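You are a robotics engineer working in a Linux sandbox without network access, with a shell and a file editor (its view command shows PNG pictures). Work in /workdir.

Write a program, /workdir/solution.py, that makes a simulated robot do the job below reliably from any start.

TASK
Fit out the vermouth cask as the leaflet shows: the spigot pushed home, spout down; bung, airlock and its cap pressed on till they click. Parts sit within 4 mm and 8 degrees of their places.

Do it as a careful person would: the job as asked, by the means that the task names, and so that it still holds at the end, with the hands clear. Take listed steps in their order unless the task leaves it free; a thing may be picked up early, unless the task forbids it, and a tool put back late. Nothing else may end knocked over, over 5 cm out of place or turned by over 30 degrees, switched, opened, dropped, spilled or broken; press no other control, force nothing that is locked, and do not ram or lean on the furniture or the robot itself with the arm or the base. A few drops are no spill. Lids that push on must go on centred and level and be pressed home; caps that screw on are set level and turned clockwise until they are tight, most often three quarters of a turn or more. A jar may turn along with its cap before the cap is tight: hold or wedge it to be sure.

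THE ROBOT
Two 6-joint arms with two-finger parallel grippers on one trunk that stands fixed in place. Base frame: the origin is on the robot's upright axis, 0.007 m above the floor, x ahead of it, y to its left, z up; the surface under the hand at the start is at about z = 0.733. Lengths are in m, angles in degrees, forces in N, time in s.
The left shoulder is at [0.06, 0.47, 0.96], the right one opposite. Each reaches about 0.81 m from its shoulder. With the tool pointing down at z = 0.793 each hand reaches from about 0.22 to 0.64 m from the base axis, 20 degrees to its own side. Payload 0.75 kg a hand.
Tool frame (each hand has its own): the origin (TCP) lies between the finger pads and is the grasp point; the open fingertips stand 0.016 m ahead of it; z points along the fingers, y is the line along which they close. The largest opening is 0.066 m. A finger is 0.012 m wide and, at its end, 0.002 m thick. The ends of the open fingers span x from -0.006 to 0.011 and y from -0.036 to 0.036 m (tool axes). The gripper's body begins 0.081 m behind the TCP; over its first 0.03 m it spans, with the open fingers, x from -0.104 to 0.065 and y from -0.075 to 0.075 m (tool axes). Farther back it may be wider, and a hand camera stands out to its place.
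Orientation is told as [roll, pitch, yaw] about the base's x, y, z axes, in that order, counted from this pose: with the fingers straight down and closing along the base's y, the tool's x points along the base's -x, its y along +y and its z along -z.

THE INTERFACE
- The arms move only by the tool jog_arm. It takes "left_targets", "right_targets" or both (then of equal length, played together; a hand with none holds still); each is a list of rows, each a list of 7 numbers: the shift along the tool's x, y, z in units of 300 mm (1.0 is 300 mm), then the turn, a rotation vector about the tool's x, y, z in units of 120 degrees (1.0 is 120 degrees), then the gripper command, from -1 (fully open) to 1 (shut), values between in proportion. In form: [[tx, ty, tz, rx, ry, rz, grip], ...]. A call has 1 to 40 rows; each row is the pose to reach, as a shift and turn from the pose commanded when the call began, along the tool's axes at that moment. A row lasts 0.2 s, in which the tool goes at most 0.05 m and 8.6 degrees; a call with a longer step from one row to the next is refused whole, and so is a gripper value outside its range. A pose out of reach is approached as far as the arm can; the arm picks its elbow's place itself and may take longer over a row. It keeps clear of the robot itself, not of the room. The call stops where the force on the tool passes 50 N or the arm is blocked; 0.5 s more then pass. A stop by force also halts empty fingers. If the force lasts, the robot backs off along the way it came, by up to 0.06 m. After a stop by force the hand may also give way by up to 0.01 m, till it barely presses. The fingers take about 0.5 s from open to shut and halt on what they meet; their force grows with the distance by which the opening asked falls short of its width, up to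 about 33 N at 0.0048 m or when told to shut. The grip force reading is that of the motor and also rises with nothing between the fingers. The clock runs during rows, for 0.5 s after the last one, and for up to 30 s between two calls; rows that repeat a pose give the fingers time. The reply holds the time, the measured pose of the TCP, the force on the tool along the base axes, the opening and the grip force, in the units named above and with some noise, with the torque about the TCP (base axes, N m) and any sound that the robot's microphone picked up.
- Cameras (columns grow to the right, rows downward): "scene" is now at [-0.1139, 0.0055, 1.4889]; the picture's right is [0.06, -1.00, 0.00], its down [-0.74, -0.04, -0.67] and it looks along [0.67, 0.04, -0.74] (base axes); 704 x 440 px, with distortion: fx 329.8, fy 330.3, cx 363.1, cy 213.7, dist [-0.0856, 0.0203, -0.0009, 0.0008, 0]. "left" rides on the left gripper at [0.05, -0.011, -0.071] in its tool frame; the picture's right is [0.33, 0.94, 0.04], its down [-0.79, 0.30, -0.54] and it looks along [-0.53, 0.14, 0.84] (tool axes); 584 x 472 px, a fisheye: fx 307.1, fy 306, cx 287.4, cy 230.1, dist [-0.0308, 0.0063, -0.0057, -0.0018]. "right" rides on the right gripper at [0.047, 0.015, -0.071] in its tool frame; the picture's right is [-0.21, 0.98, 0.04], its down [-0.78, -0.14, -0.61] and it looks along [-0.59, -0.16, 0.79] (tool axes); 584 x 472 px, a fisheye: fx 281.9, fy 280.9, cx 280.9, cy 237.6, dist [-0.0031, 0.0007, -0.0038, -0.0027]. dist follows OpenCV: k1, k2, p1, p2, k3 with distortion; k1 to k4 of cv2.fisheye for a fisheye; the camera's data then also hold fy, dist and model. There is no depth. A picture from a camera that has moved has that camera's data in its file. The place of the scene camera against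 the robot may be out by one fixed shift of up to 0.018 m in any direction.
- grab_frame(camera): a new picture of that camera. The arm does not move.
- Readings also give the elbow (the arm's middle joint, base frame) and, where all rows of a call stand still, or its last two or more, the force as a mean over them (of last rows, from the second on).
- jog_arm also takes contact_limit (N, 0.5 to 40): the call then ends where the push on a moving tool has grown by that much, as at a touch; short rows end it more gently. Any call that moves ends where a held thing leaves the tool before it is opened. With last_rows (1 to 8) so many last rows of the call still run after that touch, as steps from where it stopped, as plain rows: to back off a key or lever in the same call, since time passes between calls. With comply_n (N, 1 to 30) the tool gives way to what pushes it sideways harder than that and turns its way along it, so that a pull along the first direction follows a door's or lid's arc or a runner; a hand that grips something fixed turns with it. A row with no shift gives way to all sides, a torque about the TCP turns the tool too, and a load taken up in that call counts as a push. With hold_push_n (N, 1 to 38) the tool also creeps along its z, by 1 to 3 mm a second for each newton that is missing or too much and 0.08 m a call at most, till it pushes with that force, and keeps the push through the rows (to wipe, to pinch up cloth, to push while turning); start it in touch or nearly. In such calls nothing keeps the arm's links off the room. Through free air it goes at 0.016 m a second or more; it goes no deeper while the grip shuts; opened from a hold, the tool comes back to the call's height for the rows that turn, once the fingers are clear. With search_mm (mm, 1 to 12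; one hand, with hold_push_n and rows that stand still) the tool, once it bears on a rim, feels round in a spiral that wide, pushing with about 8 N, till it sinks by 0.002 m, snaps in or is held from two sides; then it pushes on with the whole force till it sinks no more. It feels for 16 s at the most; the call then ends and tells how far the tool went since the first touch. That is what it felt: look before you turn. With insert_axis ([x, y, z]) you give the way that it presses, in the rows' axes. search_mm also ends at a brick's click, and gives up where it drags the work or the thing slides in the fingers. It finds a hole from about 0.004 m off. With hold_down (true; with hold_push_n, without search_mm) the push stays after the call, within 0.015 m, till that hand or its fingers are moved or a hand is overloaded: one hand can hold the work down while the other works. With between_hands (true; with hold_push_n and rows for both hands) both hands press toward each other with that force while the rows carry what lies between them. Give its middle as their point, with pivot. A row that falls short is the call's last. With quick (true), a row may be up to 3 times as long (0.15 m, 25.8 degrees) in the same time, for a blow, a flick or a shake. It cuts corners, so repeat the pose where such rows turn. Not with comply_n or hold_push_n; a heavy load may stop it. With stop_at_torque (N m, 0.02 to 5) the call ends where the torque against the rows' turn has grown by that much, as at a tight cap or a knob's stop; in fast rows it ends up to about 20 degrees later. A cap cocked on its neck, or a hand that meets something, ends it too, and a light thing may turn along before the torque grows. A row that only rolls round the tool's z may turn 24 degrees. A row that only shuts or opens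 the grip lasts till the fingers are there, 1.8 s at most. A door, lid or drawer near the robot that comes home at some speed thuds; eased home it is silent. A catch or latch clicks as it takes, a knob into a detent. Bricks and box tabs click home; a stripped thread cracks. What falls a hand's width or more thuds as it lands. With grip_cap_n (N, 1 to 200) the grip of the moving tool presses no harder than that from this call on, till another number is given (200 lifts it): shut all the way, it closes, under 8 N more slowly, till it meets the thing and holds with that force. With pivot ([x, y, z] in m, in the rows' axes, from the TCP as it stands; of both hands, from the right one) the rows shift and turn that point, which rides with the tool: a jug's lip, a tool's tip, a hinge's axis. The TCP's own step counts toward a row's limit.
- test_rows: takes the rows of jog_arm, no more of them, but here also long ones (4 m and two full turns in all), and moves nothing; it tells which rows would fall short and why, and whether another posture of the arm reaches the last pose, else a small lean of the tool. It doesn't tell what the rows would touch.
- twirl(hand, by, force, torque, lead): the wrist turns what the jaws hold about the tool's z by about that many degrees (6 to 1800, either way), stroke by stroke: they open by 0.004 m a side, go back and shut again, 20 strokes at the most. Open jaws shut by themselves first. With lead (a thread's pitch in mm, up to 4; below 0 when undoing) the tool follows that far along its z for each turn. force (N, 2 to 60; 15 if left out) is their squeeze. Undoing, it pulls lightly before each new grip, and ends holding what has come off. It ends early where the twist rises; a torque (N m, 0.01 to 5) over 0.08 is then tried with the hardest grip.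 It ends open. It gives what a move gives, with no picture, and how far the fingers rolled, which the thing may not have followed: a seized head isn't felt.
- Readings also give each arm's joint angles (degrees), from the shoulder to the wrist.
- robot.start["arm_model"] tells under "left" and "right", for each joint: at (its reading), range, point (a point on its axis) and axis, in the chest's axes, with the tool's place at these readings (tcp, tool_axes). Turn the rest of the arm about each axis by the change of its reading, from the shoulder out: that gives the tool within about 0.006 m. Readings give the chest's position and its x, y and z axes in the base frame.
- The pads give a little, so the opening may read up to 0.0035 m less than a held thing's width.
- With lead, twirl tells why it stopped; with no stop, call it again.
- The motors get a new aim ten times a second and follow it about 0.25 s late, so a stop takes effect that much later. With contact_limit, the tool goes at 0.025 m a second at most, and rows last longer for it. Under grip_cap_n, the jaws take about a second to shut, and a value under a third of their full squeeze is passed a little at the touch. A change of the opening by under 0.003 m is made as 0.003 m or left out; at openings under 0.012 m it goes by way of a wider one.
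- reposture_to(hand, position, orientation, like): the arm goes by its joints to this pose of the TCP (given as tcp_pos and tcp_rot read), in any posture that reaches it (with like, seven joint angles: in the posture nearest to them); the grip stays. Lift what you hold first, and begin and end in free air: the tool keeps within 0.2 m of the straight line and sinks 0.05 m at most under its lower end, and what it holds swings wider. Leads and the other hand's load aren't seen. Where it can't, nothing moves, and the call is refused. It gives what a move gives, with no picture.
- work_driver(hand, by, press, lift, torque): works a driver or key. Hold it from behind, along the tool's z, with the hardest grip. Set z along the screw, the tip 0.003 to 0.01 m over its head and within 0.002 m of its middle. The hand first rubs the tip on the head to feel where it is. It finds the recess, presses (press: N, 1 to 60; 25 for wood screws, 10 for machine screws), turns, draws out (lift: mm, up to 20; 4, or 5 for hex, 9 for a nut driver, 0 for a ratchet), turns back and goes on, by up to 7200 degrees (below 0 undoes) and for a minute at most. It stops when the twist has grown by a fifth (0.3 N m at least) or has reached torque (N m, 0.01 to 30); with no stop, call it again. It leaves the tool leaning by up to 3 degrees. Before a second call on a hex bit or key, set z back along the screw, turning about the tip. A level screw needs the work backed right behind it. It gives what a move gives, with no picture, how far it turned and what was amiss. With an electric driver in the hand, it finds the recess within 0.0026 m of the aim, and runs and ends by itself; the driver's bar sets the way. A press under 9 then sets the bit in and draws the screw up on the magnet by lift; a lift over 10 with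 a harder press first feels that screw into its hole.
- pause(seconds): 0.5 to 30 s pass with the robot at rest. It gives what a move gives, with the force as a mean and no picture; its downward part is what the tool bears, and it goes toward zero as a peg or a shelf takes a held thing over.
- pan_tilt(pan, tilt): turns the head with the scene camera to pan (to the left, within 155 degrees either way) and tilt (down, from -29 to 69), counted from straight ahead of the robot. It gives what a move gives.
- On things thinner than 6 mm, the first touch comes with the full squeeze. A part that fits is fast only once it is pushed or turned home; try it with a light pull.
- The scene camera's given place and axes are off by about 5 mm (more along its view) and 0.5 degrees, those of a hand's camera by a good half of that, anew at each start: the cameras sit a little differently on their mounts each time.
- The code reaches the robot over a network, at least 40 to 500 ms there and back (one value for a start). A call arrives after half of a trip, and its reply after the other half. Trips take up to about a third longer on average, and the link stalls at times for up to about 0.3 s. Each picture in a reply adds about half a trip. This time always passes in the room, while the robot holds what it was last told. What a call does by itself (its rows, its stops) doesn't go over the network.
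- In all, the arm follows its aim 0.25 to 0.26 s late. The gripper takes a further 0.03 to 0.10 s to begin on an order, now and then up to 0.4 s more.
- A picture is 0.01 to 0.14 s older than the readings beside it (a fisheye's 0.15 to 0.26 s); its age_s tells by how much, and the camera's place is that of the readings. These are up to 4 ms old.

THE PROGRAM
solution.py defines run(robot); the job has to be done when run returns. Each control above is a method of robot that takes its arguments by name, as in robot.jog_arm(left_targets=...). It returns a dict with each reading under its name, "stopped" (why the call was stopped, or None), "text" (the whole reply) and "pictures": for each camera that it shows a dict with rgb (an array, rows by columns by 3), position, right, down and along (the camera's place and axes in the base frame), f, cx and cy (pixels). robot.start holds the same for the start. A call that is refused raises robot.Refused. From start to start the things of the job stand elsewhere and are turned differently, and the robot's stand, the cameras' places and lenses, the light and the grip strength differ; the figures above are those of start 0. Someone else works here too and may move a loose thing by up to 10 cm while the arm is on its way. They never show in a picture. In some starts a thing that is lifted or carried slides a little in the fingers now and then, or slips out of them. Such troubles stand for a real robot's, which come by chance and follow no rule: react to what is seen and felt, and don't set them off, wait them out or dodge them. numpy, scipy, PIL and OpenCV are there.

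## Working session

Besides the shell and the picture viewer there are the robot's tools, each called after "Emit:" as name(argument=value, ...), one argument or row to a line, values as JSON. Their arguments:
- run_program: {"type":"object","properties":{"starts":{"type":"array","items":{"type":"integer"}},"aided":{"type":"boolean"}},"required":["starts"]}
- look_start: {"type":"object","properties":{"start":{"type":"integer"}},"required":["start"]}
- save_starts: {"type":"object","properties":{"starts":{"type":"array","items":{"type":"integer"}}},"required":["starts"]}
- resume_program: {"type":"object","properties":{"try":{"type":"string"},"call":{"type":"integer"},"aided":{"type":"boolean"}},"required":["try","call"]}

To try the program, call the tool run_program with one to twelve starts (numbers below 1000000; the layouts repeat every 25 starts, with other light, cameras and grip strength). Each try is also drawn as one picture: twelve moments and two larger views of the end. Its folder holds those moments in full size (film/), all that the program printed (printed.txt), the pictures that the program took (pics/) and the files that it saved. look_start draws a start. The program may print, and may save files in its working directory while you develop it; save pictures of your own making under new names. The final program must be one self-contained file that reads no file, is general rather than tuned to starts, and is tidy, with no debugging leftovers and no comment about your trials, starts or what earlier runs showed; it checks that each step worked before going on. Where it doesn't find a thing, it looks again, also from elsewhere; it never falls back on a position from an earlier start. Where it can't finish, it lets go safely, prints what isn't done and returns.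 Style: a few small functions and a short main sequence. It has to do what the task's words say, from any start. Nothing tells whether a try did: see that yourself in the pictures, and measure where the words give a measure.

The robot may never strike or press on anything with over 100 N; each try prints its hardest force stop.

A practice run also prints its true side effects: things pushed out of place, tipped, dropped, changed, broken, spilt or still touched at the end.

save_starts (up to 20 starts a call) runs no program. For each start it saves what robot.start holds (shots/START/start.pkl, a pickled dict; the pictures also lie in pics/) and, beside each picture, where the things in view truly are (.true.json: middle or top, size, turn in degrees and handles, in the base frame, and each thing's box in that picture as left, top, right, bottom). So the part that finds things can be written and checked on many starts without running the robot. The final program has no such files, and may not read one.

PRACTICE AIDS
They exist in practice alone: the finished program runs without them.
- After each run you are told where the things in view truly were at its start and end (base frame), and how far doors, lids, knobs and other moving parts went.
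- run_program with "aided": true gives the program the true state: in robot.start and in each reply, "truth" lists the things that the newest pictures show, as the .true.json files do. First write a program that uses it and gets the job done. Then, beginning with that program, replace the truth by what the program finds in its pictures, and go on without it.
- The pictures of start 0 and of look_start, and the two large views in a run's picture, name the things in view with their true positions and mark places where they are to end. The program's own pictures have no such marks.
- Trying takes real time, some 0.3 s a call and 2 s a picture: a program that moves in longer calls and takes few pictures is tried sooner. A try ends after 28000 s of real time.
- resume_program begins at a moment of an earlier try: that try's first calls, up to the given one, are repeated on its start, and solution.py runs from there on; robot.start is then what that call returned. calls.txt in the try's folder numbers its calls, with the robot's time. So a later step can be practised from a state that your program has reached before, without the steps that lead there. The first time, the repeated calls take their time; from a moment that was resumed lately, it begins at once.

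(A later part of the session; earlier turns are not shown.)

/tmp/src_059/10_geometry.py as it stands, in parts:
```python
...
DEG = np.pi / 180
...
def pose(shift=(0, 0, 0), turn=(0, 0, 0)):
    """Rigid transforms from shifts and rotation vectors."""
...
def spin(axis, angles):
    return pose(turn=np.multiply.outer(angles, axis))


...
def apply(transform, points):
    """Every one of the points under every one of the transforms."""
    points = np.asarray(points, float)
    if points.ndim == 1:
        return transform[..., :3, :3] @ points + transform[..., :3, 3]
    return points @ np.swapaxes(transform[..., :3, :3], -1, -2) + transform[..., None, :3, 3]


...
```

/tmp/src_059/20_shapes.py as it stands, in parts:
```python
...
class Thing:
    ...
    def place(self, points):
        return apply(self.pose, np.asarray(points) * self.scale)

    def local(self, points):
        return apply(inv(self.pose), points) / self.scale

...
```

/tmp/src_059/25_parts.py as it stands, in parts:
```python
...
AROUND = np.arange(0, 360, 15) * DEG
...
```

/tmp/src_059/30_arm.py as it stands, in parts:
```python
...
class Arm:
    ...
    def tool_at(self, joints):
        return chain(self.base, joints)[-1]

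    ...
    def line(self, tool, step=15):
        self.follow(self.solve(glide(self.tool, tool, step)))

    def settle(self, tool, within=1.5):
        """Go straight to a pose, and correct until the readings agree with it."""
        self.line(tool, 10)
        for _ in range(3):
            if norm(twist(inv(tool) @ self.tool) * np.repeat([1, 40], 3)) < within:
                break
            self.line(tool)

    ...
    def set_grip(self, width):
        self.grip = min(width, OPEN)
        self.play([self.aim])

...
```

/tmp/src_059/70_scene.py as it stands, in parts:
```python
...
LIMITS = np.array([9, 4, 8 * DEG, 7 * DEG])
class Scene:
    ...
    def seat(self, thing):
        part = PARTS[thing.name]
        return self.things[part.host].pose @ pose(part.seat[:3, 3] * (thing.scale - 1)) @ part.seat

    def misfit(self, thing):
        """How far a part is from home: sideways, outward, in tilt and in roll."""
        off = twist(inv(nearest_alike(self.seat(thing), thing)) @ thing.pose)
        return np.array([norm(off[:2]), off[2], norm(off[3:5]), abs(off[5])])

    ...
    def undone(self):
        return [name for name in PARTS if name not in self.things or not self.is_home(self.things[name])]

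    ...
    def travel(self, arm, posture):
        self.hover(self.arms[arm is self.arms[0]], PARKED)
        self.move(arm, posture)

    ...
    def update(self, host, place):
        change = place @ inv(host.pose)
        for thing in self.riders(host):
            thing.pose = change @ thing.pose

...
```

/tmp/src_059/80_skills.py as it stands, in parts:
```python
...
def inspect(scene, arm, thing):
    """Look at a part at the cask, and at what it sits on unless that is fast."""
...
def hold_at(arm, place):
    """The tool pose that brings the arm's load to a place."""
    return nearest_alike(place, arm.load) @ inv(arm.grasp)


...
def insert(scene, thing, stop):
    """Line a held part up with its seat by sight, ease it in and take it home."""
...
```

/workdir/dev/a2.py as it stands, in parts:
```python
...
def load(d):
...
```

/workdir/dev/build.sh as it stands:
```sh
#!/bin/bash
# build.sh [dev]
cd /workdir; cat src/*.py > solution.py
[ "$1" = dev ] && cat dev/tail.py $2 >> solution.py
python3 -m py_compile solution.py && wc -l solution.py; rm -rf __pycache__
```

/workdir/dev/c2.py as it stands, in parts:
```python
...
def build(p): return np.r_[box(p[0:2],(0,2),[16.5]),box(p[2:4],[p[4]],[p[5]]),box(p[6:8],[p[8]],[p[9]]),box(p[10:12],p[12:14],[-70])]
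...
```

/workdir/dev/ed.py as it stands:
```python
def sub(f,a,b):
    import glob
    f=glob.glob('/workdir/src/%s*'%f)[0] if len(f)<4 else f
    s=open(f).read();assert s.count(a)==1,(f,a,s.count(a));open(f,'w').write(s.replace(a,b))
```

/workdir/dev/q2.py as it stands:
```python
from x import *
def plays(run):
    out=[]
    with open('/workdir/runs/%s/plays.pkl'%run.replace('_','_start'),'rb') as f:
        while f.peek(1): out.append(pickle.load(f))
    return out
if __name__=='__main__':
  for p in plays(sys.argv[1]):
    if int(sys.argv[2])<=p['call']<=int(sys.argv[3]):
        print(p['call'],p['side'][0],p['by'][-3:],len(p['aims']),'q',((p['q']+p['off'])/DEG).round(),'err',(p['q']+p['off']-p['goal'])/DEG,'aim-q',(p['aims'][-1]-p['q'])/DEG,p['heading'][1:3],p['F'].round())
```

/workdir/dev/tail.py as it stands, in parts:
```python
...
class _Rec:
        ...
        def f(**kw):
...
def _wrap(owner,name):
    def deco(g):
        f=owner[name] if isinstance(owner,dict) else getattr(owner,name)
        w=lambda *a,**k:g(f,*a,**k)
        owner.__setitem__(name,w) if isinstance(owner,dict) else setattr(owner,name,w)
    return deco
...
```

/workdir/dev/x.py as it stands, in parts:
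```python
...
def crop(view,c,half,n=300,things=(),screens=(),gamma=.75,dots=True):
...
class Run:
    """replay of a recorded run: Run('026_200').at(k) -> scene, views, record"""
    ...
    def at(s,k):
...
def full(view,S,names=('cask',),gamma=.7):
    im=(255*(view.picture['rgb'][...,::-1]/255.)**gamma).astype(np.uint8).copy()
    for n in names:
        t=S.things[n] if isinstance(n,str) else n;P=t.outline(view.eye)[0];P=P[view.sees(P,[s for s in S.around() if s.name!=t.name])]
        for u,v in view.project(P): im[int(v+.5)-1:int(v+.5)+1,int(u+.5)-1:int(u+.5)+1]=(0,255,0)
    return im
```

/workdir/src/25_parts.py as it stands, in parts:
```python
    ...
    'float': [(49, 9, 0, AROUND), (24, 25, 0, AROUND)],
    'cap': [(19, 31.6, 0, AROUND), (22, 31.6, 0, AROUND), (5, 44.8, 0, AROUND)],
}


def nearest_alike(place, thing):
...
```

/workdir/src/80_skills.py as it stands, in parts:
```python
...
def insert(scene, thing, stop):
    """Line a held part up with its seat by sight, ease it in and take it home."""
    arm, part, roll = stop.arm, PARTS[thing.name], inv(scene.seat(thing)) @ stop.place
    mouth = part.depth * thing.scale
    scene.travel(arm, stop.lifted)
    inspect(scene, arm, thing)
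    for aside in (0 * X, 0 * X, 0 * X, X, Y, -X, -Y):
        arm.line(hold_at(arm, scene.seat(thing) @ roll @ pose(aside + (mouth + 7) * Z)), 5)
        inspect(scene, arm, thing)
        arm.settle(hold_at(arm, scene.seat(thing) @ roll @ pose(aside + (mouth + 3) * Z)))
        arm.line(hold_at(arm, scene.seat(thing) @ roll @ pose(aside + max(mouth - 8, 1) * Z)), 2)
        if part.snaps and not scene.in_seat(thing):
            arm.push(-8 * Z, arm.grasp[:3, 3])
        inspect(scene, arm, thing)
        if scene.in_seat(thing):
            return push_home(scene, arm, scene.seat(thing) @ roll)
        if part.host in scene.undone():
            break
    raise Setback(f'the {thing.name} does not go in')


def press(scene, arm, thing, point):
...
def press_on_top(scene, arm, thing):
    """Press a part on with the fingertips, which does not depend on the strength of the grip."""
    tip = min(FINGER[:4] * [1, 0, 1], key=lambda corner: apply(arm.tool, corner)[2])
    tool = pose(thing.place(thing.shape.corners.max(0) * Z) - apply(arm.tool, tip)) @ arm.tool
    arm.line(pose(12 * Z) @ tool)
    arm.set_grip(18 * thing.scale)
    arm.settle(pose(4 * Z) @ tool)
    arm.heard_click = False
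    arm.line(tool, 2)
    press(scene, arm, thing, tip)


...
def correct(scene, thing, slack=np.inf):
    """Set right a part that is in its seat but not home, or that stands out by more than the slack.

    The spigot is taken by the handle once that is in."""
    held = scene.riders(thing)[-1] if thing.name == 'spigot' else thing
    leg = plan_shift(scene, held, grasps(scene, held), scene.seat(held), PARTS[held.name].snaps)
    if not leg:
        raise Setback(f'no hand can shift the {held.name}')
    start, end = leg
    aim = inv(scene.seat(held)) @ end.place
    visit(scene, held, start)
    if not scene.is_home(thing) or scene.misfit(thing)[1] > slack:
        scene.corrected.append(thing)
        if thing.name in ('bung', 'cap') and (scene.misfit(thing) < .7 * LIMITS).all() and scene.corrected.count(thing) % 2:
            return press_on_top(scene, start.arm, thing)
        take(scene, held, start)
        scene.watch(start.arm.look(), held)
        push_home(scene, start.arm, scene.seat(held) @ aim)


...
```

```bash
cd /workdir/dev; cat exp_lift.py; echo ------; cat resume813.py; echo -----; cat weak.py; sed -n 368,372p ../runs/059_start833/calls.txt | cut -c1-150
```

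```text
import sys;sys.path.insert(0,'/workdir/dev')
from x import *
def run(robot):
    S,V,r=Run('051_813').at(3);L=open('log.txt','w',1)
    for a in S.arms:a.robot=robot
    arm=S.arms[0];cask=S.things['cask'];S.watch(V[0],cask);P0=cask.pose.copy()
    def rep(tag):
        r=robot.grab_frame(camera='left');t=[t for t in r['truth'] if 'cask' in t['name']][0];p=robot.pause(seconds=.5)
        print(tag,'tool',twist(inv(P0)@arm.tool@inv(T0)@P0)/D6,'F',p.get('left_mean force',p['left_ft_force']),'w %.1f'%arm.width,t['centre'],t['yaw'],t.get('tilt'),t['foot_top_z'],extra(p),file=L)
    start,end=plan_shift(S,cask,cask.pose@pose(-75*X));T0=cask.pose@start.tool
    arm.settle(T0)
    for h in(8,16,8,0): arm.line(pose(h*Z)@T0,3);rep('empty %d'%h)
    take(S,cask,start);rep('taken')
    for h in(2,5,8,12,16,12,8): arm.line(hold_at(arm,pose(h*Z)@P0),3);rep('lift %d'%h)
    for d in(-35,-75,-35,0): arm.line(hold_at(arm,pose(10*Z)@P0@pose(d*X)),3);rep('x %d'%d)
    for d in(-30,0): arm.line(hold_at(arm,pose(10*Z)@P0@pose(d*Y)),3);rep('y %d'%d)
    arm.line(hold_at(arm,P0),2);rep('down');let_go(arm);rep('free')
------

@_wrap(Scene,'__init__')
def _(f,S,robot):
    for side in('left','right'): robot.start.setdefault('pictures',{}).update(robot.grab_frame(camera=side)['pictures'])
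    f(S,robot);_ST['S']=S
    with open('/workdir/runs/051_start813/rec.pkl','rb') as g: _pk.load(g);r=_pk.load(g)
    for a,d in zip(S.arms,r['arms']): a.errors=d['errors']
    S.things={n:Thing(n,globals()[n.upper()],p,c) for n,(p,c) in r['things'].items()};c=S.things['cask']
    c.pose=S.cask_place=pose((6,7,0))@c.pose@spin(Z,1*DEG)
    for n in('cup','spigot','handle'): t=S.things[n];t.pose=S.seat(t);S.fitted.add(t)
-----
@_wrap(Arm,'push')
def _(f,a,force,*k):
    if a.load and a.load.name in ('bung','cap') and norm(force)>7 and a.load not in _ST['S'].corrected: return
    f(a,force,*k)
368 833.8 s jog_arm
369 836.2 s jog_arm
370 836.4 s grab_frame
371 839.6 s jog_arm
372 840.6 s reposture_to
```

```bash
cd /workdir/dev; cat > /tmp/e2.py <<'EOF'
import sys; sys.path.insert(0,'/workdir/dev')
from ed import sub
sub('25', """(5, 44.8, 0, AROUND)],
}
""", """(5, 44.8, 0, AROUND)],
}
PRESSES = {'bung': (26, 18), 'airlock': (63, 26), 'cap': (25.4, 18)}  # height and spread of fingertips that bear on top
""")
sub('80', """    tool = pose(thing.place(thing.shape.corners.max(0) * Z) - apply(arm.tool, tip)) @ arm.tool
    arm.line(pose(12 * Z) @ tool)
    arm.set_grip(18 * thing.scale)
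    arm.settle(pose(4 * Z) @ tool)
""", """    height, spread = PRESSES[thing.name]
    tool = pose(thing.place(height * Z) - apply(arm.tool, tip)) @ arm.tool
    arm.line(pose(14 * Z) @ tool)
    arm.set_grip(spread * thing.scale)
    arm.settle(pose(5 * Z) @ tool)
""")
sub('80', """        if thing.name in ('bung', 'cap') and (scene""", """        if thing.name in PRESSES and (scene""")
sub('80', """    mouth = part.depth * thing.scale
    scene.travel(arm, stop.lifted)
    inspect(scene, arm, thing)
    for aside in (0 * X, 0 * X, 0 * X, X, Y, -X, -Y):
        arm.line(hold_at(arm, scene.seat(thing) @ roll @ pose(aside + (mouth + 7) * Z)), 5)
        inspect(scene, arm, thing)
        arm.settle(hold_at(arm, scene.seat(thing) @ roll @ pose(aside + (mouth + 3) * Z)))
        arm.line(hold_at(arm, scene.seat(thing) @ roll @ pose(aside + max(mouth - 8, 1) * Z)), 2)
""", """    mouth, drift = part.depth * thing.scale, 0 * X
    scene.travel(arm, stop.lifted)
    inspect(scene, arm, thing)
    for aside in (0 * X, 0 * X, 0 * X, 0 * X, X, Y, -X, -Y):
        aim = roll @ pose(aside - drift)
        arm.line(hold_at(arm, scene.seat(thing) @ aim @ pose((mouth + 7) * Z)), 5)
        inspect(scene, arm, thing)
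        arm.settle(hold_at(arm, scene.seat(thing) @ aim @ pose((mouth + 3) * Z)))
        arm.line(hold_at(arm, scene.seat(thing) @ aim @ pose(max(mouth - 8, 1) * Z)), 2)
""")
sub('80', """        if part.host in scene.undone():
            break
""", """        if part.host in scene.undone():
            break
        miss = (inv(scene.seat(thing) @ roll) @ thing.pose)[:3, 3] - aside
        drift = np.clip(drift + miss * [.4, .4, 0], -2, 2)
""")
EOF
python /tmp/e2.py
cat > mkresume.sh <<'EOF'
#!/bin/bash
# mkresume.sh rundir rec : dev build that restores the scene of record rec
cat > /tmp/resume_patch.py <<EOP

@_wrap(Scene,'__init__')
def _(f,S,robot):
    for side in('left','right'): robot.start.setdefault('pictures',{}).update(robot.grab_frame(camera=side)['pictures'])
    f(S,robot);_ST['S']=S
    with open('/workdir/runs/$1/rec.pkl','rb') as g:
        for _k in range($2+1): r=_pk.load(g)
    for a,d in zip(S.arms,r['arms']): a.errors=d['errors'];a.grip=d['grip']
    S.things={n:Thing(n,globals()[n.upper()],p,c) for n,(p,c) in r['things'].items()}
    S.cask_place,S.table_top=r['place'],r['top'];S.fitted={S.things[n] for n in r['fitted']};S.snapped={S.things[n] for n in r['snapped']}
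@_wrap(Scene,'take_stock')
def _(f,S,scatter=True):
    if scatter: f(S,scatter)
EOP
[ -n "$3" ] && cat $3 >> /tmp/resume_patch.py
/workdir/dev/build.sh dev /tmp/resume_patch.py
EOF
chmod +x mkresume.sh; ./mkresume.sh 059_start833 55
```

```text
1660 solution.py
```

Emit:
resume_program(
  try="059_start833",
  call=370,
  aided=true,
)

```text
start 833: the program ran to its end; ended at 1107 s after 120 calls; force stops 0; side effects: none; picture: runs/060_start833/film.png
truly, at the start (base frame, m): vermouth cask middle [0.405, 0.203, 0.84], turned -91.0 degrees; wooden spigot middle [0.508, 0.491, 0.749], turned -39.0 degrees; spigot handle middle [0.289, -0.095, 0.756], turned -59.0 degrees; copper drip cup middle [0.325, 0.411, 0.749], turned -138.0 degrees; airlock float middle [0.371, 0.069, 0.762], turned -144.0 degrees; bored bung middle [0.431, -0.207, 0.749], turned 3.0 degrees; airlock body middle [0.593, 0.025, 0.755], turned 49.0 degrees; airlock cap middle [0.366, -0.214, 0.749], turned -87.0 degrees; fittings block middle [0.497, -0.112, 0.747], turned -45.0 degrees; tap rest middle [0.418, 0.379, 0.757], turned -136.0 degrees
truly, at the end (base frame, m): vermouth cask middle [0.405, 0.202, 0.84], turned -91.0 degrees; wooden spigot middle [0.331, 0.203, 0.811], turned -91.0 degrees; spigot handle middle [0.292, 0.204, 0.835], turned -90.0 degrees; copper drip cup middle [0.293, 0.205, 0.762], turned 104.0 degrees; airlock float middle [0.455, 0.2, 1.001], turned 142.0 degrees; bored bung middle [0.454, 0.201, 0.948], turned -3.0 degrees; airlock body middle [0.454, 0.201, 0.98], turned 85.0 degrees; airlock cap middle [0.454, 0.201, 1.022], turned -159.0 degrees; tap rest middle [0.418, 0.379, 0.757], turned -136.0 degrees
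All parts are fitted.
airL floL > capR _ capL > hanL | fitted 7 | real 265 cpu 33
```

```bash
cd /workdir/dev; head -22 ../runs/060_start833/log.txt | cut -c1-170; python - <<'EOF'
from x import *
import pickle
P=[]
with open('/workdir/runs/060_start833/plays.pkl','rb') as g:
    try:
        while 1:P.append(pickle.load(g))
    except EOFError: pass
S,V,r=Run('060_833').at(1);a=S.arms[0];T=inv(S.seat(S.things['airlock']))
for p in P:
    if 'press_on_top' in p['by']: print(p['call'],p['by'][-1],apply(T@a.tool_at(p['q']+p['off']),(2.7,0,16.5))/S.things['cask'].scale,p['F'])
EOF
grep -n "VISIT.*airlock\|INSERT.*airlock" ../runs/046_start738/log.txt
```

```text
[4 839s] VISIT#0 airlock left cost 0.8 tilt 9 h 48 w 40.8 at [454. 204. 946.] q [-37.  17.  78.   6.  77. 142.]
[11 862s]   cask [0.85] [ 0.1  0.4 -0.1  0.  -0.   0. ]
[11 862s]   watch#1 airlock seat [0.73, 0.72, 0.56] [ 0.3 -0.5  2.4 -0.1 -1.5 -0.4] misfit [ 0.6 -0.9  2.4 -0.7 -0.4 -0.2]
[14 866s]   settle 1 [ 0.9 -0.3 -0.1  0.1 -0.1  0.1] F [ 18.7 -13.5   7.2]
[16 870s]   push 6 F [ 13.3 -10.2  13.1] w 27.4
[17 871s]   push 12 F [11.5 -7.8 16.7] w 26.8
[18 872s]   push 18 F [11.1 -7.  21.2] w 26.8
[19 874s]   push 24 F [ 2.5 -1.9 19.4] w 26.4
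[20 875s]   push 30 F [ 2.8 -2.1 24.3] w 26.4
[21 876s]    TEXT jog_arm ['heard: snap']
[21 876s]   push 36 F [ 5.7 -5.3 35.7] w 26.8
[22 878s]   push 0 F [-11.    6.5  -9.1] w 27.0
[26 883s]   cask [0.86] [ 0.2 -1.5 -0.3  0.   0.1 -0.1]
[26 883s]   watch#2 airlock seat [0.74, 0.75, 0.72] [-0.6  0.4 -2.3  0.6  0.2  0.6] misfit [-0.1 -0.6  0.  -0.  -0.2  0.4]
[26 883s] VISIT#3 float left cost 1.6 tilt 20 h 53 w 9.7 at [372.  71. 737.] q [ -60.   40.   75.   22.   69. -106.]
[33 904s]   cask [0.78] [ 0.5  0.1  0.7 -0.1 -0.1 -0.3]
[33 904s]   watch#4 float table [0.68, 0.66] [-0.   0.2  0.2 -0.3 -0.2  0.5]
[35 908s]   settle 1 [0.2 0.4 0.7 0.1 0.2 0.2] F [ 2.2 -5.7  5.6]
[36 910s]   width 8.4
[37 911s] INSERT#5 float left cost 3.2 tilt 20 h 53 w 9.7 at [455. 203. 973.] q [-34.  10.  73.   1.  77.  -4.]
[41 920s]   cask [0.84] [ 0.5 -0.1  0.4 -0.1 -0.1 -0. ]
[41 920s]   watch#6 float hand [0.58, 0.6] [-0.2  0.2  0.1  0.1 -0.1 -0. ] misfit [-0.3  0.9 57.8  0.1  0.1 -0.3]
12 follow [ 4.9  0.4 78.9] [-16.4  11.5  -8.8]
13 set_grip [ 6.   0.3 79.3] [-15.4  10.4  -7.7]
14 follow [ 5.   0.3 70.7] [ 18.7 -13.5   7.2]
15 follow [ 4.4  0.  66.7] [ 19.3 -13.5   7.7]
16 push [ 4.4 -0.  66.3] [ 13.3 -10.2  13.1]
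17 push [ 4.2  1.1 65. ] [11.5 -7.8 16.7]
18 push [ 4.3  2.7 63.8] [11.1 -7.  21.2]
19 push [ 3.   2.6 63.3] [ 2.5 -1.9 19.4]
20 push [ 3.   2.9 62.9] [ 2.8 -2.1 24.3]
21 push [ 2.6  1.5 62.4] [ 5.7 -5.3 35.7]
22 push [ 1.5 -0.2 64.6] [-11.    6.5  -9.1]
23 set_grip [ 2.3  0.6 65.5] [-5.4  3.  -4.2]
24 set_grip [ 4.   2.7 67.4] [-6.3  5.1 -4.7]
25 follow [ -2.6   2.8 109.5] [ -5.1   4.7 -10.9]
126:[345 712s] VISIT#52 airlock right cost 0.9 tilt 7 h 54 w 39.5 at [434. -44. 757.] q [ 44.  47.  67.  -1.  60. -82.]
131:[361 746s] INSERT#54 airlock right cost 5.5 tilt 90 h 54 w 39.5 at [481. 180. 940.] q [ 53.  54.  48. 123.  22.  55.]
146:[381 780s] VISIT#59 airlock left cost 0.7 tilt 20 h 54 w 39.5 at [479. 181. 940.] q [-39.  18.  79.  12.  67. 143.]
161:[407 829s] VISIT#63 airlock left cost 0.7 tilt 20 h 54 w 39.5 at [480. 180. 939.] q [-40.  19.  78.  12.  67. 142.]
```

```bash
cd /workdir/dev; python -c "
from ed import sub
sub('25', \"'airlock': (63, 26)\", \"'airlock': (62, 24)\")
import pickle
with open('/workdir/runs/046_start738/rec.pkl','rb') as g: r=pickle.load(g);print(r.keys())
"; ./mkresume.sh 046_start738 59
```

```text
dict_keys(['things', 'fitted', 'snapped', 'top', 'place', 'call', 'arms', 'kind', 'name', 'views'])
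1660 solution.py
```

Emit:
resume_program(
  try="046_start738",
  call=381,
  aided=true,
)

```text
start 738: the program ran to its end; ended at 977 s after 99 calls; force stops 1, the hardest at 50 N; side effects: none; picture: runs/061_start738/film.png
truly, at the start (base frame, m): vermouth cask middle [0.426, 0.184, 0.838], turned -95.0 degrees; wooden spigot middle [0.5, 0.359, 0.75], turned 72.0 degrees; spigot handle middle [0.559, -0.174, 0.757], turned 12.0 degrees; copper drip cup middle [0.25, 0.43, 0.75], turned -131.0 degrees; airlock float middle [0.614, 0.116, 0.763], turned -139.0 degrees; bored bung middle [0.441, 0.012, 0.75], turned -49.0 degrees; airlock body middle [0.452, -0.067, 0.756], turned 125.0 degrees; airlock cap middle [0.33, 0.02, 0.75], turned 37.0 degrees; fittings block middle [0.559, -0.051, 0.748], turned -78.0 degrees; tap rest middle [0.444, 0.432, 0.758], turned -85.0 degrees
truly, at the end (base frame, m): vermouth cask middle [0.427, 0.187, 0.838], turned -94.0 degrees; wooden spigot middle [0.355, 0.192, 0.81], turned -94.0 degrees; spigot handle middle [0.318, 0.195, 0.833], turned 87.0 degrees; copper drip cup middle [0.32, 0.194, 0.763], turned 50.0 degrees; airlock float middle [0.474, 0.185, 0.994], turned -95.0 degrees; bored bung middle [0.474, 0.184, 0.942], turned -52.0 degrees; airlock body middle [0.474, 0.184, 0.973], turned -121.0 degrees; airlock cap middle [0.474, 0.184, 1.014], turned 10.0 degrees; tap rest middle [0.444, 0.432, 0.758], turned -85.0 degrees
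All parts are fitted.
airL floL > capL > hanL | fitted 7 | real 203 cpu 14
```

```bash
cd /workdir/dev; head -18 ../runs/061_start738/log.txt | cut -c1-170; grep -n "stopped" ../runs/061_start738/log.txt ../runs/046_start738/log.txt | cut -c1-220; grep -n "stopped\|force" ../runs/061_start738/calls.txt | head; ./mkresume.sh 059_start847 27; grep -n "VISIT.*bung" ../runs/059_start847/log.txt
```

```text
[4 782s] VISIT#0 airlock left cost 0.8 tilt 20 h 47 w 39.5 at [479. 181. 940.] q [-39.  19.  79.  12.  66. 143.]
[14 809s]   cask [0.85] [ 1.5 -0.7  0.2  0.  -0.   0.1]
[14 809s]   watch#1 airlock seat [0.77, 0.77, 0.48] [ 0.1  0.6  2.7  0.4 -0.1  0.1] misfit [ 0.4  1.2  3.1  0.5 -0.1  0.3]
[16 813s]   settle 1 [-0.3 -0.3  0.4  0.2  0.  -0.1] F [ 1.3 -2.3  6.1]
[17 814s]   width 38.6
[18 814s]   watch#2 airlock hand [0.69, 0.68] [-0.4 -1.7  0.3  0.2 -0.9 -0.3] misfit [ 0.4  3.2  2.8  1.   0.7 -0.4]
[20 817s]   push 6 F [ 7.5 -5.7  9. ] [ 1.2  2.1  2.2  0.1 -0.1  0.1] w 38.3
[21 819s]   push 12 F [ 2.  -1.9 11.5] [ 1.   1.9  1.8  0.1 -0.1 -0.2] w 38.3
[22 820s]   push 18 F [10.9 -8.8 20.6] [ 0.8  2.3  1.8  0.1 -0.   0. ] w 38.3
[23 821s]   push 24 F [11.2 -8.6 25.7] [ 0.4  2.4  1.5 -0.  -0.1  0.2] w 38.1
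[24 822s]    TEXT jog_arm ['heard: snap']
[24 822s]   push 30 F [ 8.2 -5.7 27.3] [-1.1  3.3 -2.1  0.4  0.2  0.1] w 38.3
[25 824s]   push 0 F [ 5.2 -4.   0.9] [-1.4  2.6 -3.   0.3  0.2 -0. ] w 38.1
[29 830s]   cask [0.86] [ 0.1  0.  -0.1 -0.   0.  -0. ]
[29 830s]   watch#3 airlock seat [0.72, 0.44, 0.6] [-0.6  0.3  4.2  1.7  1.7 -0.5] misfit [-2.1  2.8  1.2  2.   1.9  0.5]
[29 830s] VISIT#4 float left cost 1.5 tilt 20 h 51 w 9.4 at [356. 334. 738.] q [-13.  12. 125. -27.  49. 115.]
[34 839s]   cask [0.74] [-0.2  0.   0.4 -0.1  0.1  0.2]
[34 839s]   watch#5 float table [0.67, 0.67] [ 1.  -1.1 -0.3 -0.  -0.  -0.7]
../runs/046_start738/log.txt:14:[86 200s]    TEXT jog_arm ['stopped in row 13 (left hand): the force on the tool passed its limit at 50 N (the readings are from after the stop); the commanded pose is now the measured one
../runs/046_start738/log.txt:15:[87 201s] SETBACK stopped in row 13 (left hand): the force on the tool passed its limit at 50 N (the readings are from after the stop); the commanded pose is now the measured one ['travel'
1660 solution.py
56:[156 330s] VISIT#27 bung right cost 2.7 tilt 60 h 23 w 34.5 at [ 508. -272.  747.] q [ 16.  29. 127. -28. -39.  12.]
114:[298 569s] VISIT#50 bung right cost 0.7 tilt 10 h 23 w 34.5 at [ 512. -269.  747.] q [ 20.  33.  89.   9.  50. 128.]
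123:[323 650s] VISIT#55 bung left cost 1.7 tilt 40 h 23 w 34.5 at [446. -70. 748.] q [-63.  56.  57.  41.  44. 111.]
```

```bash
cd /workdir/dev; python -c "
from ed import sub
sub('80', '(scene.misfit(thing) < .7 * LIMITS).all()', '(scene.misfit(thing) < .9 * LIMITS).all()')
"; ./mkresume.sh 059_start847 27
```

```text
1660 solution.py
```

Emit:
resume_program(
  try="059_start847",
  call=156,
  aided=true,
)

```text
start 847: the program ran to its end; ended at 930 s after 316 calls; force stops 0; side effects: none; picture: runs/062_start847/film.png
truly, at the start (base frame, m): vermouth cask middle [0.481, 0.104, 0.845], turned -87.0 degrees; wooden spigot middle [0.638, 0.43, 0.757], turned -75.0 degrees; spigot handle middle [0.467, -0.001, 0.766], turned -129.0 degrees; copper drip cup middle [0.439, -0.087, 0.759], turned 122.0 degrees; airlock float middle [0.358, -0.025, 0.772], turned -179.0 degrees; bored bung middle [0.507, -0.27, 0.759], turned -176.0 degrees; airlock body middle [0.358, -0.099, 0.765], turned -100.0 degrees; airlock cap middle [0.384, 0.32, 0.759], turned 96.0 degrees; fittings block middle [0.558, -0.127, 0.757], turned -79.0 degrees
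truly, at the end (base frame, m): vermouth cask middle [0.481, 0.104, 0.845], turned -87.0 degrees; wooden spigot middle [0.411, 0.101, 0.817], turned -87.0 degrees; spigot handle middle [0.375, 0.099, 0.84], turned -87.0 degrees; copper drip cup middle [0.376, 0.099, 0.771], turned 75.0 degrees; airlock float middle [0.528, 0.106, 0.997], turned 164.0 degrees; bored bung middle [0.528, 0.106, 0.947], turned 86.0 degrees; airlock body middle [0.528, 0.106, 0.977], turned -112.0 degrees; airlock cap middle [0.528, 0.106, 1.017], turned 148.0 degrees
Looking again, because the bung does not go in
All parts are fitted.
bunR > ! _ bunR _ bunL > airR > floL > capL > hanL | fitted 7 | real 629 cpu 82
```

```bash
cd /workdir/dev; grep -A2 "push 8" ../runs/062_start847/log.txt | grep watch | cut -c1-150; grep -A14 "INSERT.*bung left" ../runs/062_start847/log.txt | cut -c1-150; cat gap.py; sed -n 1,200p x.py | grep -n "def \|class "
```

```text
[28 372s]   watch#5 bung hand [0.69, 0.7] [ 0.2 -0.3 -0.2  0.   0.  -0.1] misfit [-0.8 -0.1 10.7  0.7  0.7  0.2]
[36 382s]   watch#7 bung hand [0.68, 0.69] [ 0.2 -0.2 -0.2  0.1 -0.  -0.1] misfit [ 0.3 -0.2 10.1  0.9  0.2  0.1]
[45 392s]   watch#9 bung hand [0.69, 0.72] [-0.2 -0.1 -0.  -0.1  0.   0.1] misfit [-0.6  0.9 10.7  0.8  0.8  0.1]
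[52 401s]   watch#11 bung hand [0.68, 0.7] [-0.3 -0.1 -0.1 -0.1 -0.   0.1] misfit [ 0.8  2.6 10.8  1.   0.4  0. ]
[59 410s]   watch#13 bung hand [0.7, 0.71] [-0.1 -0.3 -0.3  0.   0.1 -0.1] misfit [-0.3 -1.3 10.4  0.6  0.3  0.4]
[65 417s]   watch#15 bung hand [0.71, 0.71] [ 0.6  0.8 -0.5  0.3  0.1  0.3] misfit [-3.2 -0.8 10.8  0.5  0.9 -0.2]
[74 428s]   watch#17 bung hand [0.72, 0.73] [-0.3 -0.3  0.3 -0.4 -0.2 -0.3] misfit [-0.9  1.2 10.6  1.2  0.8 -0.4]
[81 437s]   watch#19 bung hand [0.71, 0.72] [ 0.  -0.2 -0.  -0.  -0.   0.1] misfit [ 2.7  0.1 10.6  0.9  0.3  0.2]
[189 689s] INSERT#32 bung left cost 1.9 tilt 40 h 23 w 34.5 at [530. 104. 936.] q [ -32.   23.   80.  -24.   42. -142.]
[195 709s]   cask [0.87] [-0.4 -0.2 -0.1 -0.   0.   0.1]
[195 709s]   watch#33 bung hand [0.6, 0.64] [-0.   0.4  0.2 -0.2  0.6 -0.2] misfit [-0.7 -0.3 25.1  0.8  0.2 -0.4]
[197 712s]   cask [0.85] [-0.  -0.1  0.   0.  -0.   0. ]
[197 712s]   watch#34 bung hand [0.63, 0.66] [ 0.1  0.4 -0.2 -0.2  0.4 -0.2] misfit [ 1.  -1.6 16.3  0.4  0.2 -0.1]
[201 717s]   settle 4 [ 1.  -0.5 -0.8 -0.1 -0.   0.1] F [-14.5   9.8  -2.9]
[203 720s]   cask [0.84] [ 0.2  0.1 -0.  -0.   0.  -0.1]
[203 720s]   watch#35 bung hand [0.62, 0.66] [ 0.1 -0.4  0.3 -0.2  0.5 -0.2] misfit [-0.4  0.1  2.6  0.4  0.3 -0. ]
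[205 722s]   push 6 F [-4.1  2.6  3.5] [0.2 0.  2.3 0.2 0.1 0.1] w 33.1
[206 724s]   push 12 F [ 6.6 -2.8 12.9] [ 0.2 -0.2  2.2  0.1  0.1  0. ] w 33.1
[207 725s]   push 18 F [ 2.9 -1.4 15.5] [ 0.3 -0.3  2.1  0.2 -0.   0.2] w 33.1
[208 726s]    TEXT jog_arm ['heard: snap']
[208 726s]   push 24 F [14.9 -8.4 21.2] [ 0.1 -1.   1.4  0.3 -0.2  0.4] w 33.1
[209 728s]   push 0 F [ 1.1 -0.2 -0.4] [ 0.1 -0.5  1.4  0.3 -0.1  0.4] w 33.1
[213 733s]   cask [0.86] [-0.3  0.2 -0.1  0.   0.  -0.2]
# gap.py run rec a b : least commanded clearance to each thing (as in record rec) during calls a..b
from x import *
from q2 import plays
R=Run(sys.argv[1]);S,V,r=R.at(int(sys.argv[2]))
for p in plays(sys.argv[1]):
    if int(sys.argv[3])<=p['call']<=int(sys.argv[4]):
        a=S.arms[p['side']=='right'];q=np.r_[[p['aim0']],p['aims']];q=ndimage.zoom(q+np.linspace(p['q0']-p['aim0'],p['q']-p['aims'][-1],len(q))+p['off'],(3,1),order=1,mode='nearest')
        g={n:clearance(a,q,50,[t]).min() for n,t in S.things.items()}
        print(p['call'],p['side'][0],p['by'][-3:-1],{n:round(v) for n,v in g.items() if v<25})
7:def lay_k(n):
9:def lay_cask(t,k):
11:def lay_arms(robot,n):
16:def extra(r): return [l for l in r['text'].split('\n') if not l.startswith(('left','right','chest','head','t:'))]
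19:def old_views(d,calibrated=True):
28:def crop(view,c,half,n=300,things=(),screens=(),gamma=.75,dots=True):
40:def shape_of(n): return globals()[n.upper()]
41:def lay_world(n):
47:def lay_views(n):
51:def cal_err(V,E,z=745):
59:def lay_scene(n):
64:class Run:
66:    def __init__(s,name):
71:    def at(s,k):
82:def full(view,S,names=('cask',),gamma=.7):
```

```bash
cd /workdir/dev; sed -n 26,39p x.py; sed -n 82,95p x.py; python - <<'EOF'
from x import *
R=Run('062_847');ims=[]
for k in (3,6,7):
    S,V,r=R.at(k);b=S.things['bung'];c=S.things['cask']
    ims.append(crop(V[0],c.place(200*Z),45,420,[b,c],[b,c]))
top=np.hstack(ims)
f=full(V[0],S,('cask','bung'));f=cv2.resize(f,(1260,int(1260*f.shape[0]/f.shape[1])))
cv2.imwrite('/tmp/a.png',np.vstack([top,f]))
EOF
python gap.py 062_847 6 20 45 | head -12
```

```text
        a=A[s];a.reading=v['q'];a.width=v['w']*1e3;w=View(a,v['pic']);w.tag=v['tag'];w.truth={t['name']:t for t in v['truth'] or []};w.other=v.get('other');out.append(w)
    return out
def crop(view,c,half,n=300,things=(),screens=(),gamma=.75,dots=True):
    z=unit(c-view.eye);x=unit(np.cross(z,Z+1e-3*X));y=np.cross(z,x);g=np.linspace(-half,half,n)
    im=cv2.remap(view.picture['rgb'],view.project(c+g[None,:,None]*x+g[:,None,None]*y).astype(np.float32),None,cv2.INTER_CUBIC)[...,::-1]
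    im=(255*(im/255.)**gamma).astype(np.uint8).copy()
    for t in things:
        P,_=t.outline(view.eye)
        if t.name!='finger': P=P[view.sees(P,[s for s in screens if s.name!=t.name])]
        r=P-view.eye;r=r[r@z>0];r=r/(r@z)[:,None]*norm(c-view.eye)
        for u,v in (np.c_[r@x,r@y]+half)/(2*half)*(n-1):
            if 0<=u<n-1 and 0<=v<n-1: im[int(v):int(v)+2,int(u):int(u)+2]=(0,255,0)
    return im
NAMES={'vermouth cask':'cask','wooden spigot':'spigot','spigot handle':'handle','copper drip cup':'cup','airlock float':'float','bored bung':'bung','airlock body':'airlock','airlock cap':'cap','fittings block':'block','tap rest':'rest','leaflet':'leaflet'}
def full(view,S,names=('cask',),gamma=.7):
    im=(255*(view.picture['rgb'][...,::-1]/255.)**gamma).astype(np.uint8).copy()
    for n in names:
        t=S.things[n] if isinstance(n,str) else n;P=t.outline(view.eye)[0];P=P[view.sees(P,[s for s in S.around() if s.name!=t.name])]
        for u,v in view.project(P): im[int(v+.5)-1:int(v+.5)+1,int(u+.5)-1:int(u+.5)+1]=(0,255,0)
    return im
20 r ['insert', 'line'] {'cask': 23, 'bung': 7}
22 r ['settle', 'line'] {'cask': 20, 'bung': 7}
23 r ['settle', 'line'] {'cask': 15, 'bung': 7}
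24 r ['settle', 'line'] {'cask': 15, 'bung': 7}
25 r ['settle', 'line'] {'cask': 16, 'bung': 7}
26 r ['insert', 'line'] {'cask': 15, 'bung': 7}
27 r ['carry', 'insert'] {'cask': 15, 'bung': 8}
29 r ['insert', 'line'] {'cask': 15, 'bung': 8}
31 r ['settle', 'line'] {'cask': 15, 'bung': 6}
32 r ['settle', 'line'] {'cask': 15, 'bung': 6}
33 r ['settle', 'line'] {'cask': 15, 'bung': 8}
34 r ['insert', 'line'] {'cask': 5, 'bung': 8}
```

View /tmp/a.png

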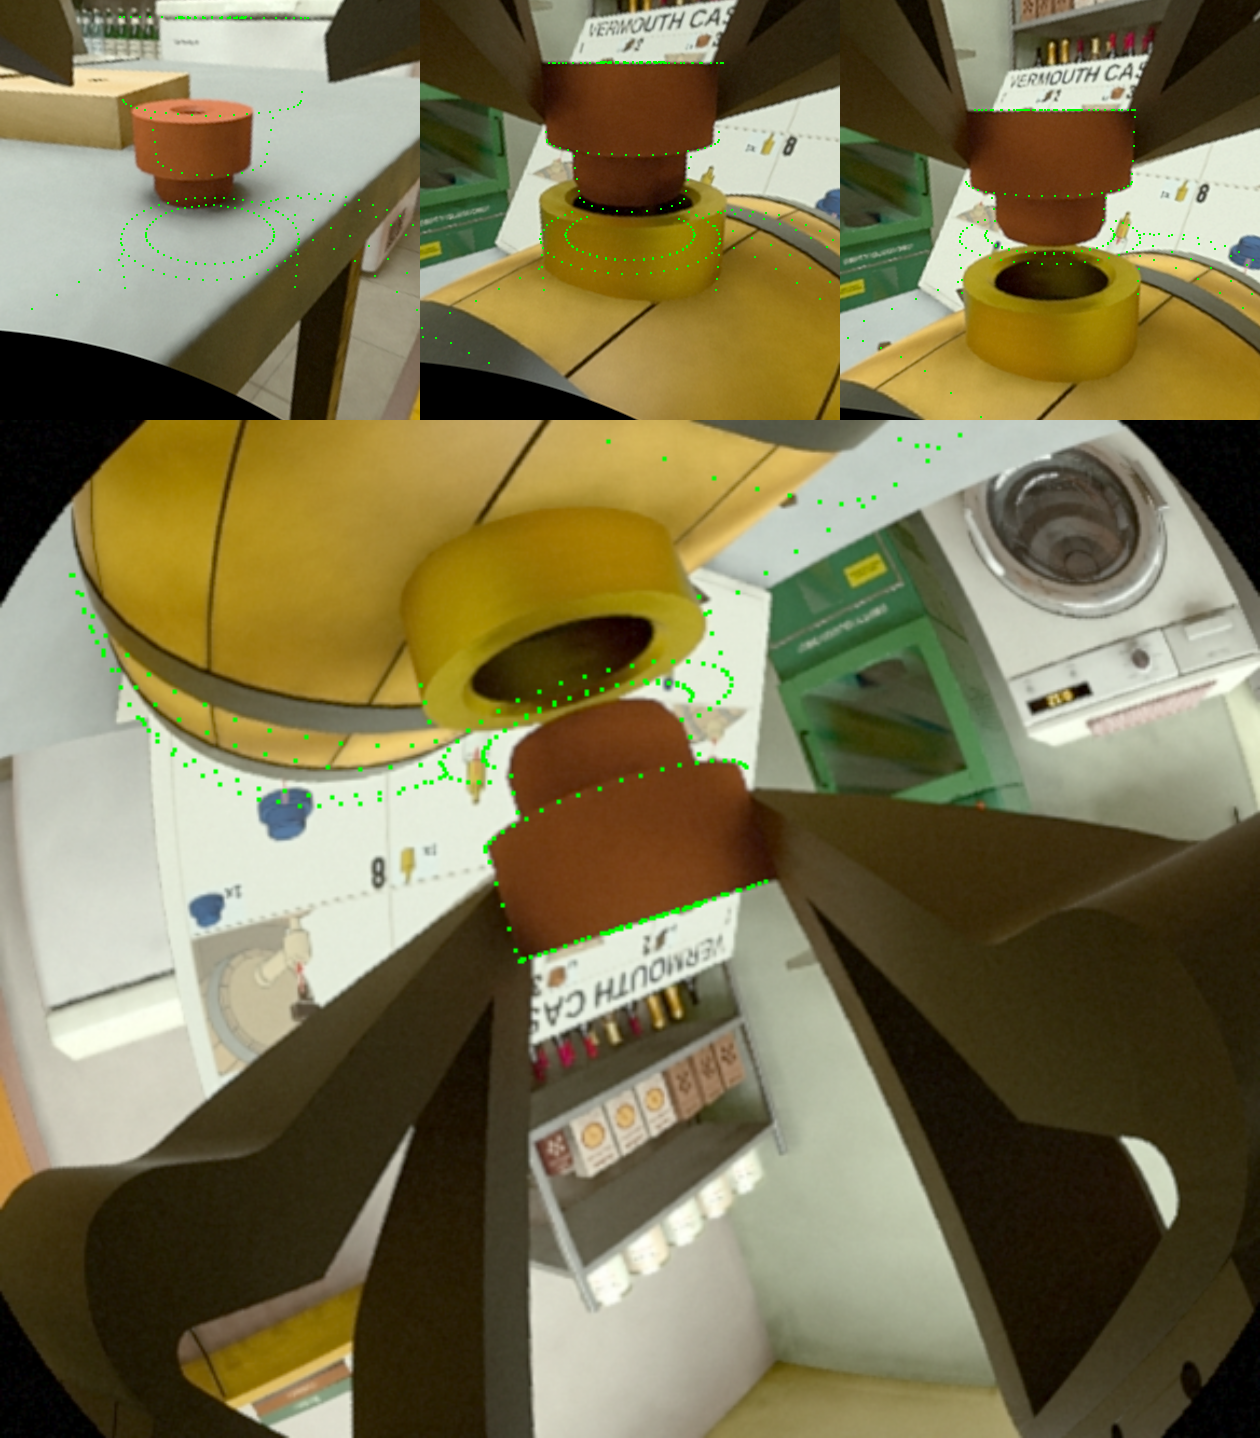

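```bash
cd /workdir/dev; python - <<'EOF'
from x import *
R=Run('059_847');ims=[]
for k in (33,34,44):
    S,V,r=R.at(k);b=S.things['bung'];c=S.things['cask']
    ims.append(crop(V[0],c.place(200*Z),32,420,[b,c],[b,c]))
    T={t['name']:t for t in V[0].picture['truth']}
    ct,bt=T['vermouth cask'],T['bored bung']
    print(k,'true bung rel. cask',apply(spin(Z,-(ct['yaw']+90)*DEG),(np.array(bt['centre'])-ct['centre'])*1e3),'believed',c.local(b.middle)*c.scale, 'scale',c.scale)
cv2.imwrite('/tmp/a.png',np.hstack(ims))
EOF
```

```text
33 true bung rel. cask [ 50.1   1.4 118. ] believed [  0.8  -0.5 216.2] scale 1.0133469838434117
34 true bung rel. cask [ 50.2   3.4 113. ] believed [ -0.1   1.2 210.9] scale 1.0133469838434117
44 true bung rel. cask [ 51.1   1.3 113. ] believed [  0.8  -0.6 210.6] scale 1.0133469838434117
```

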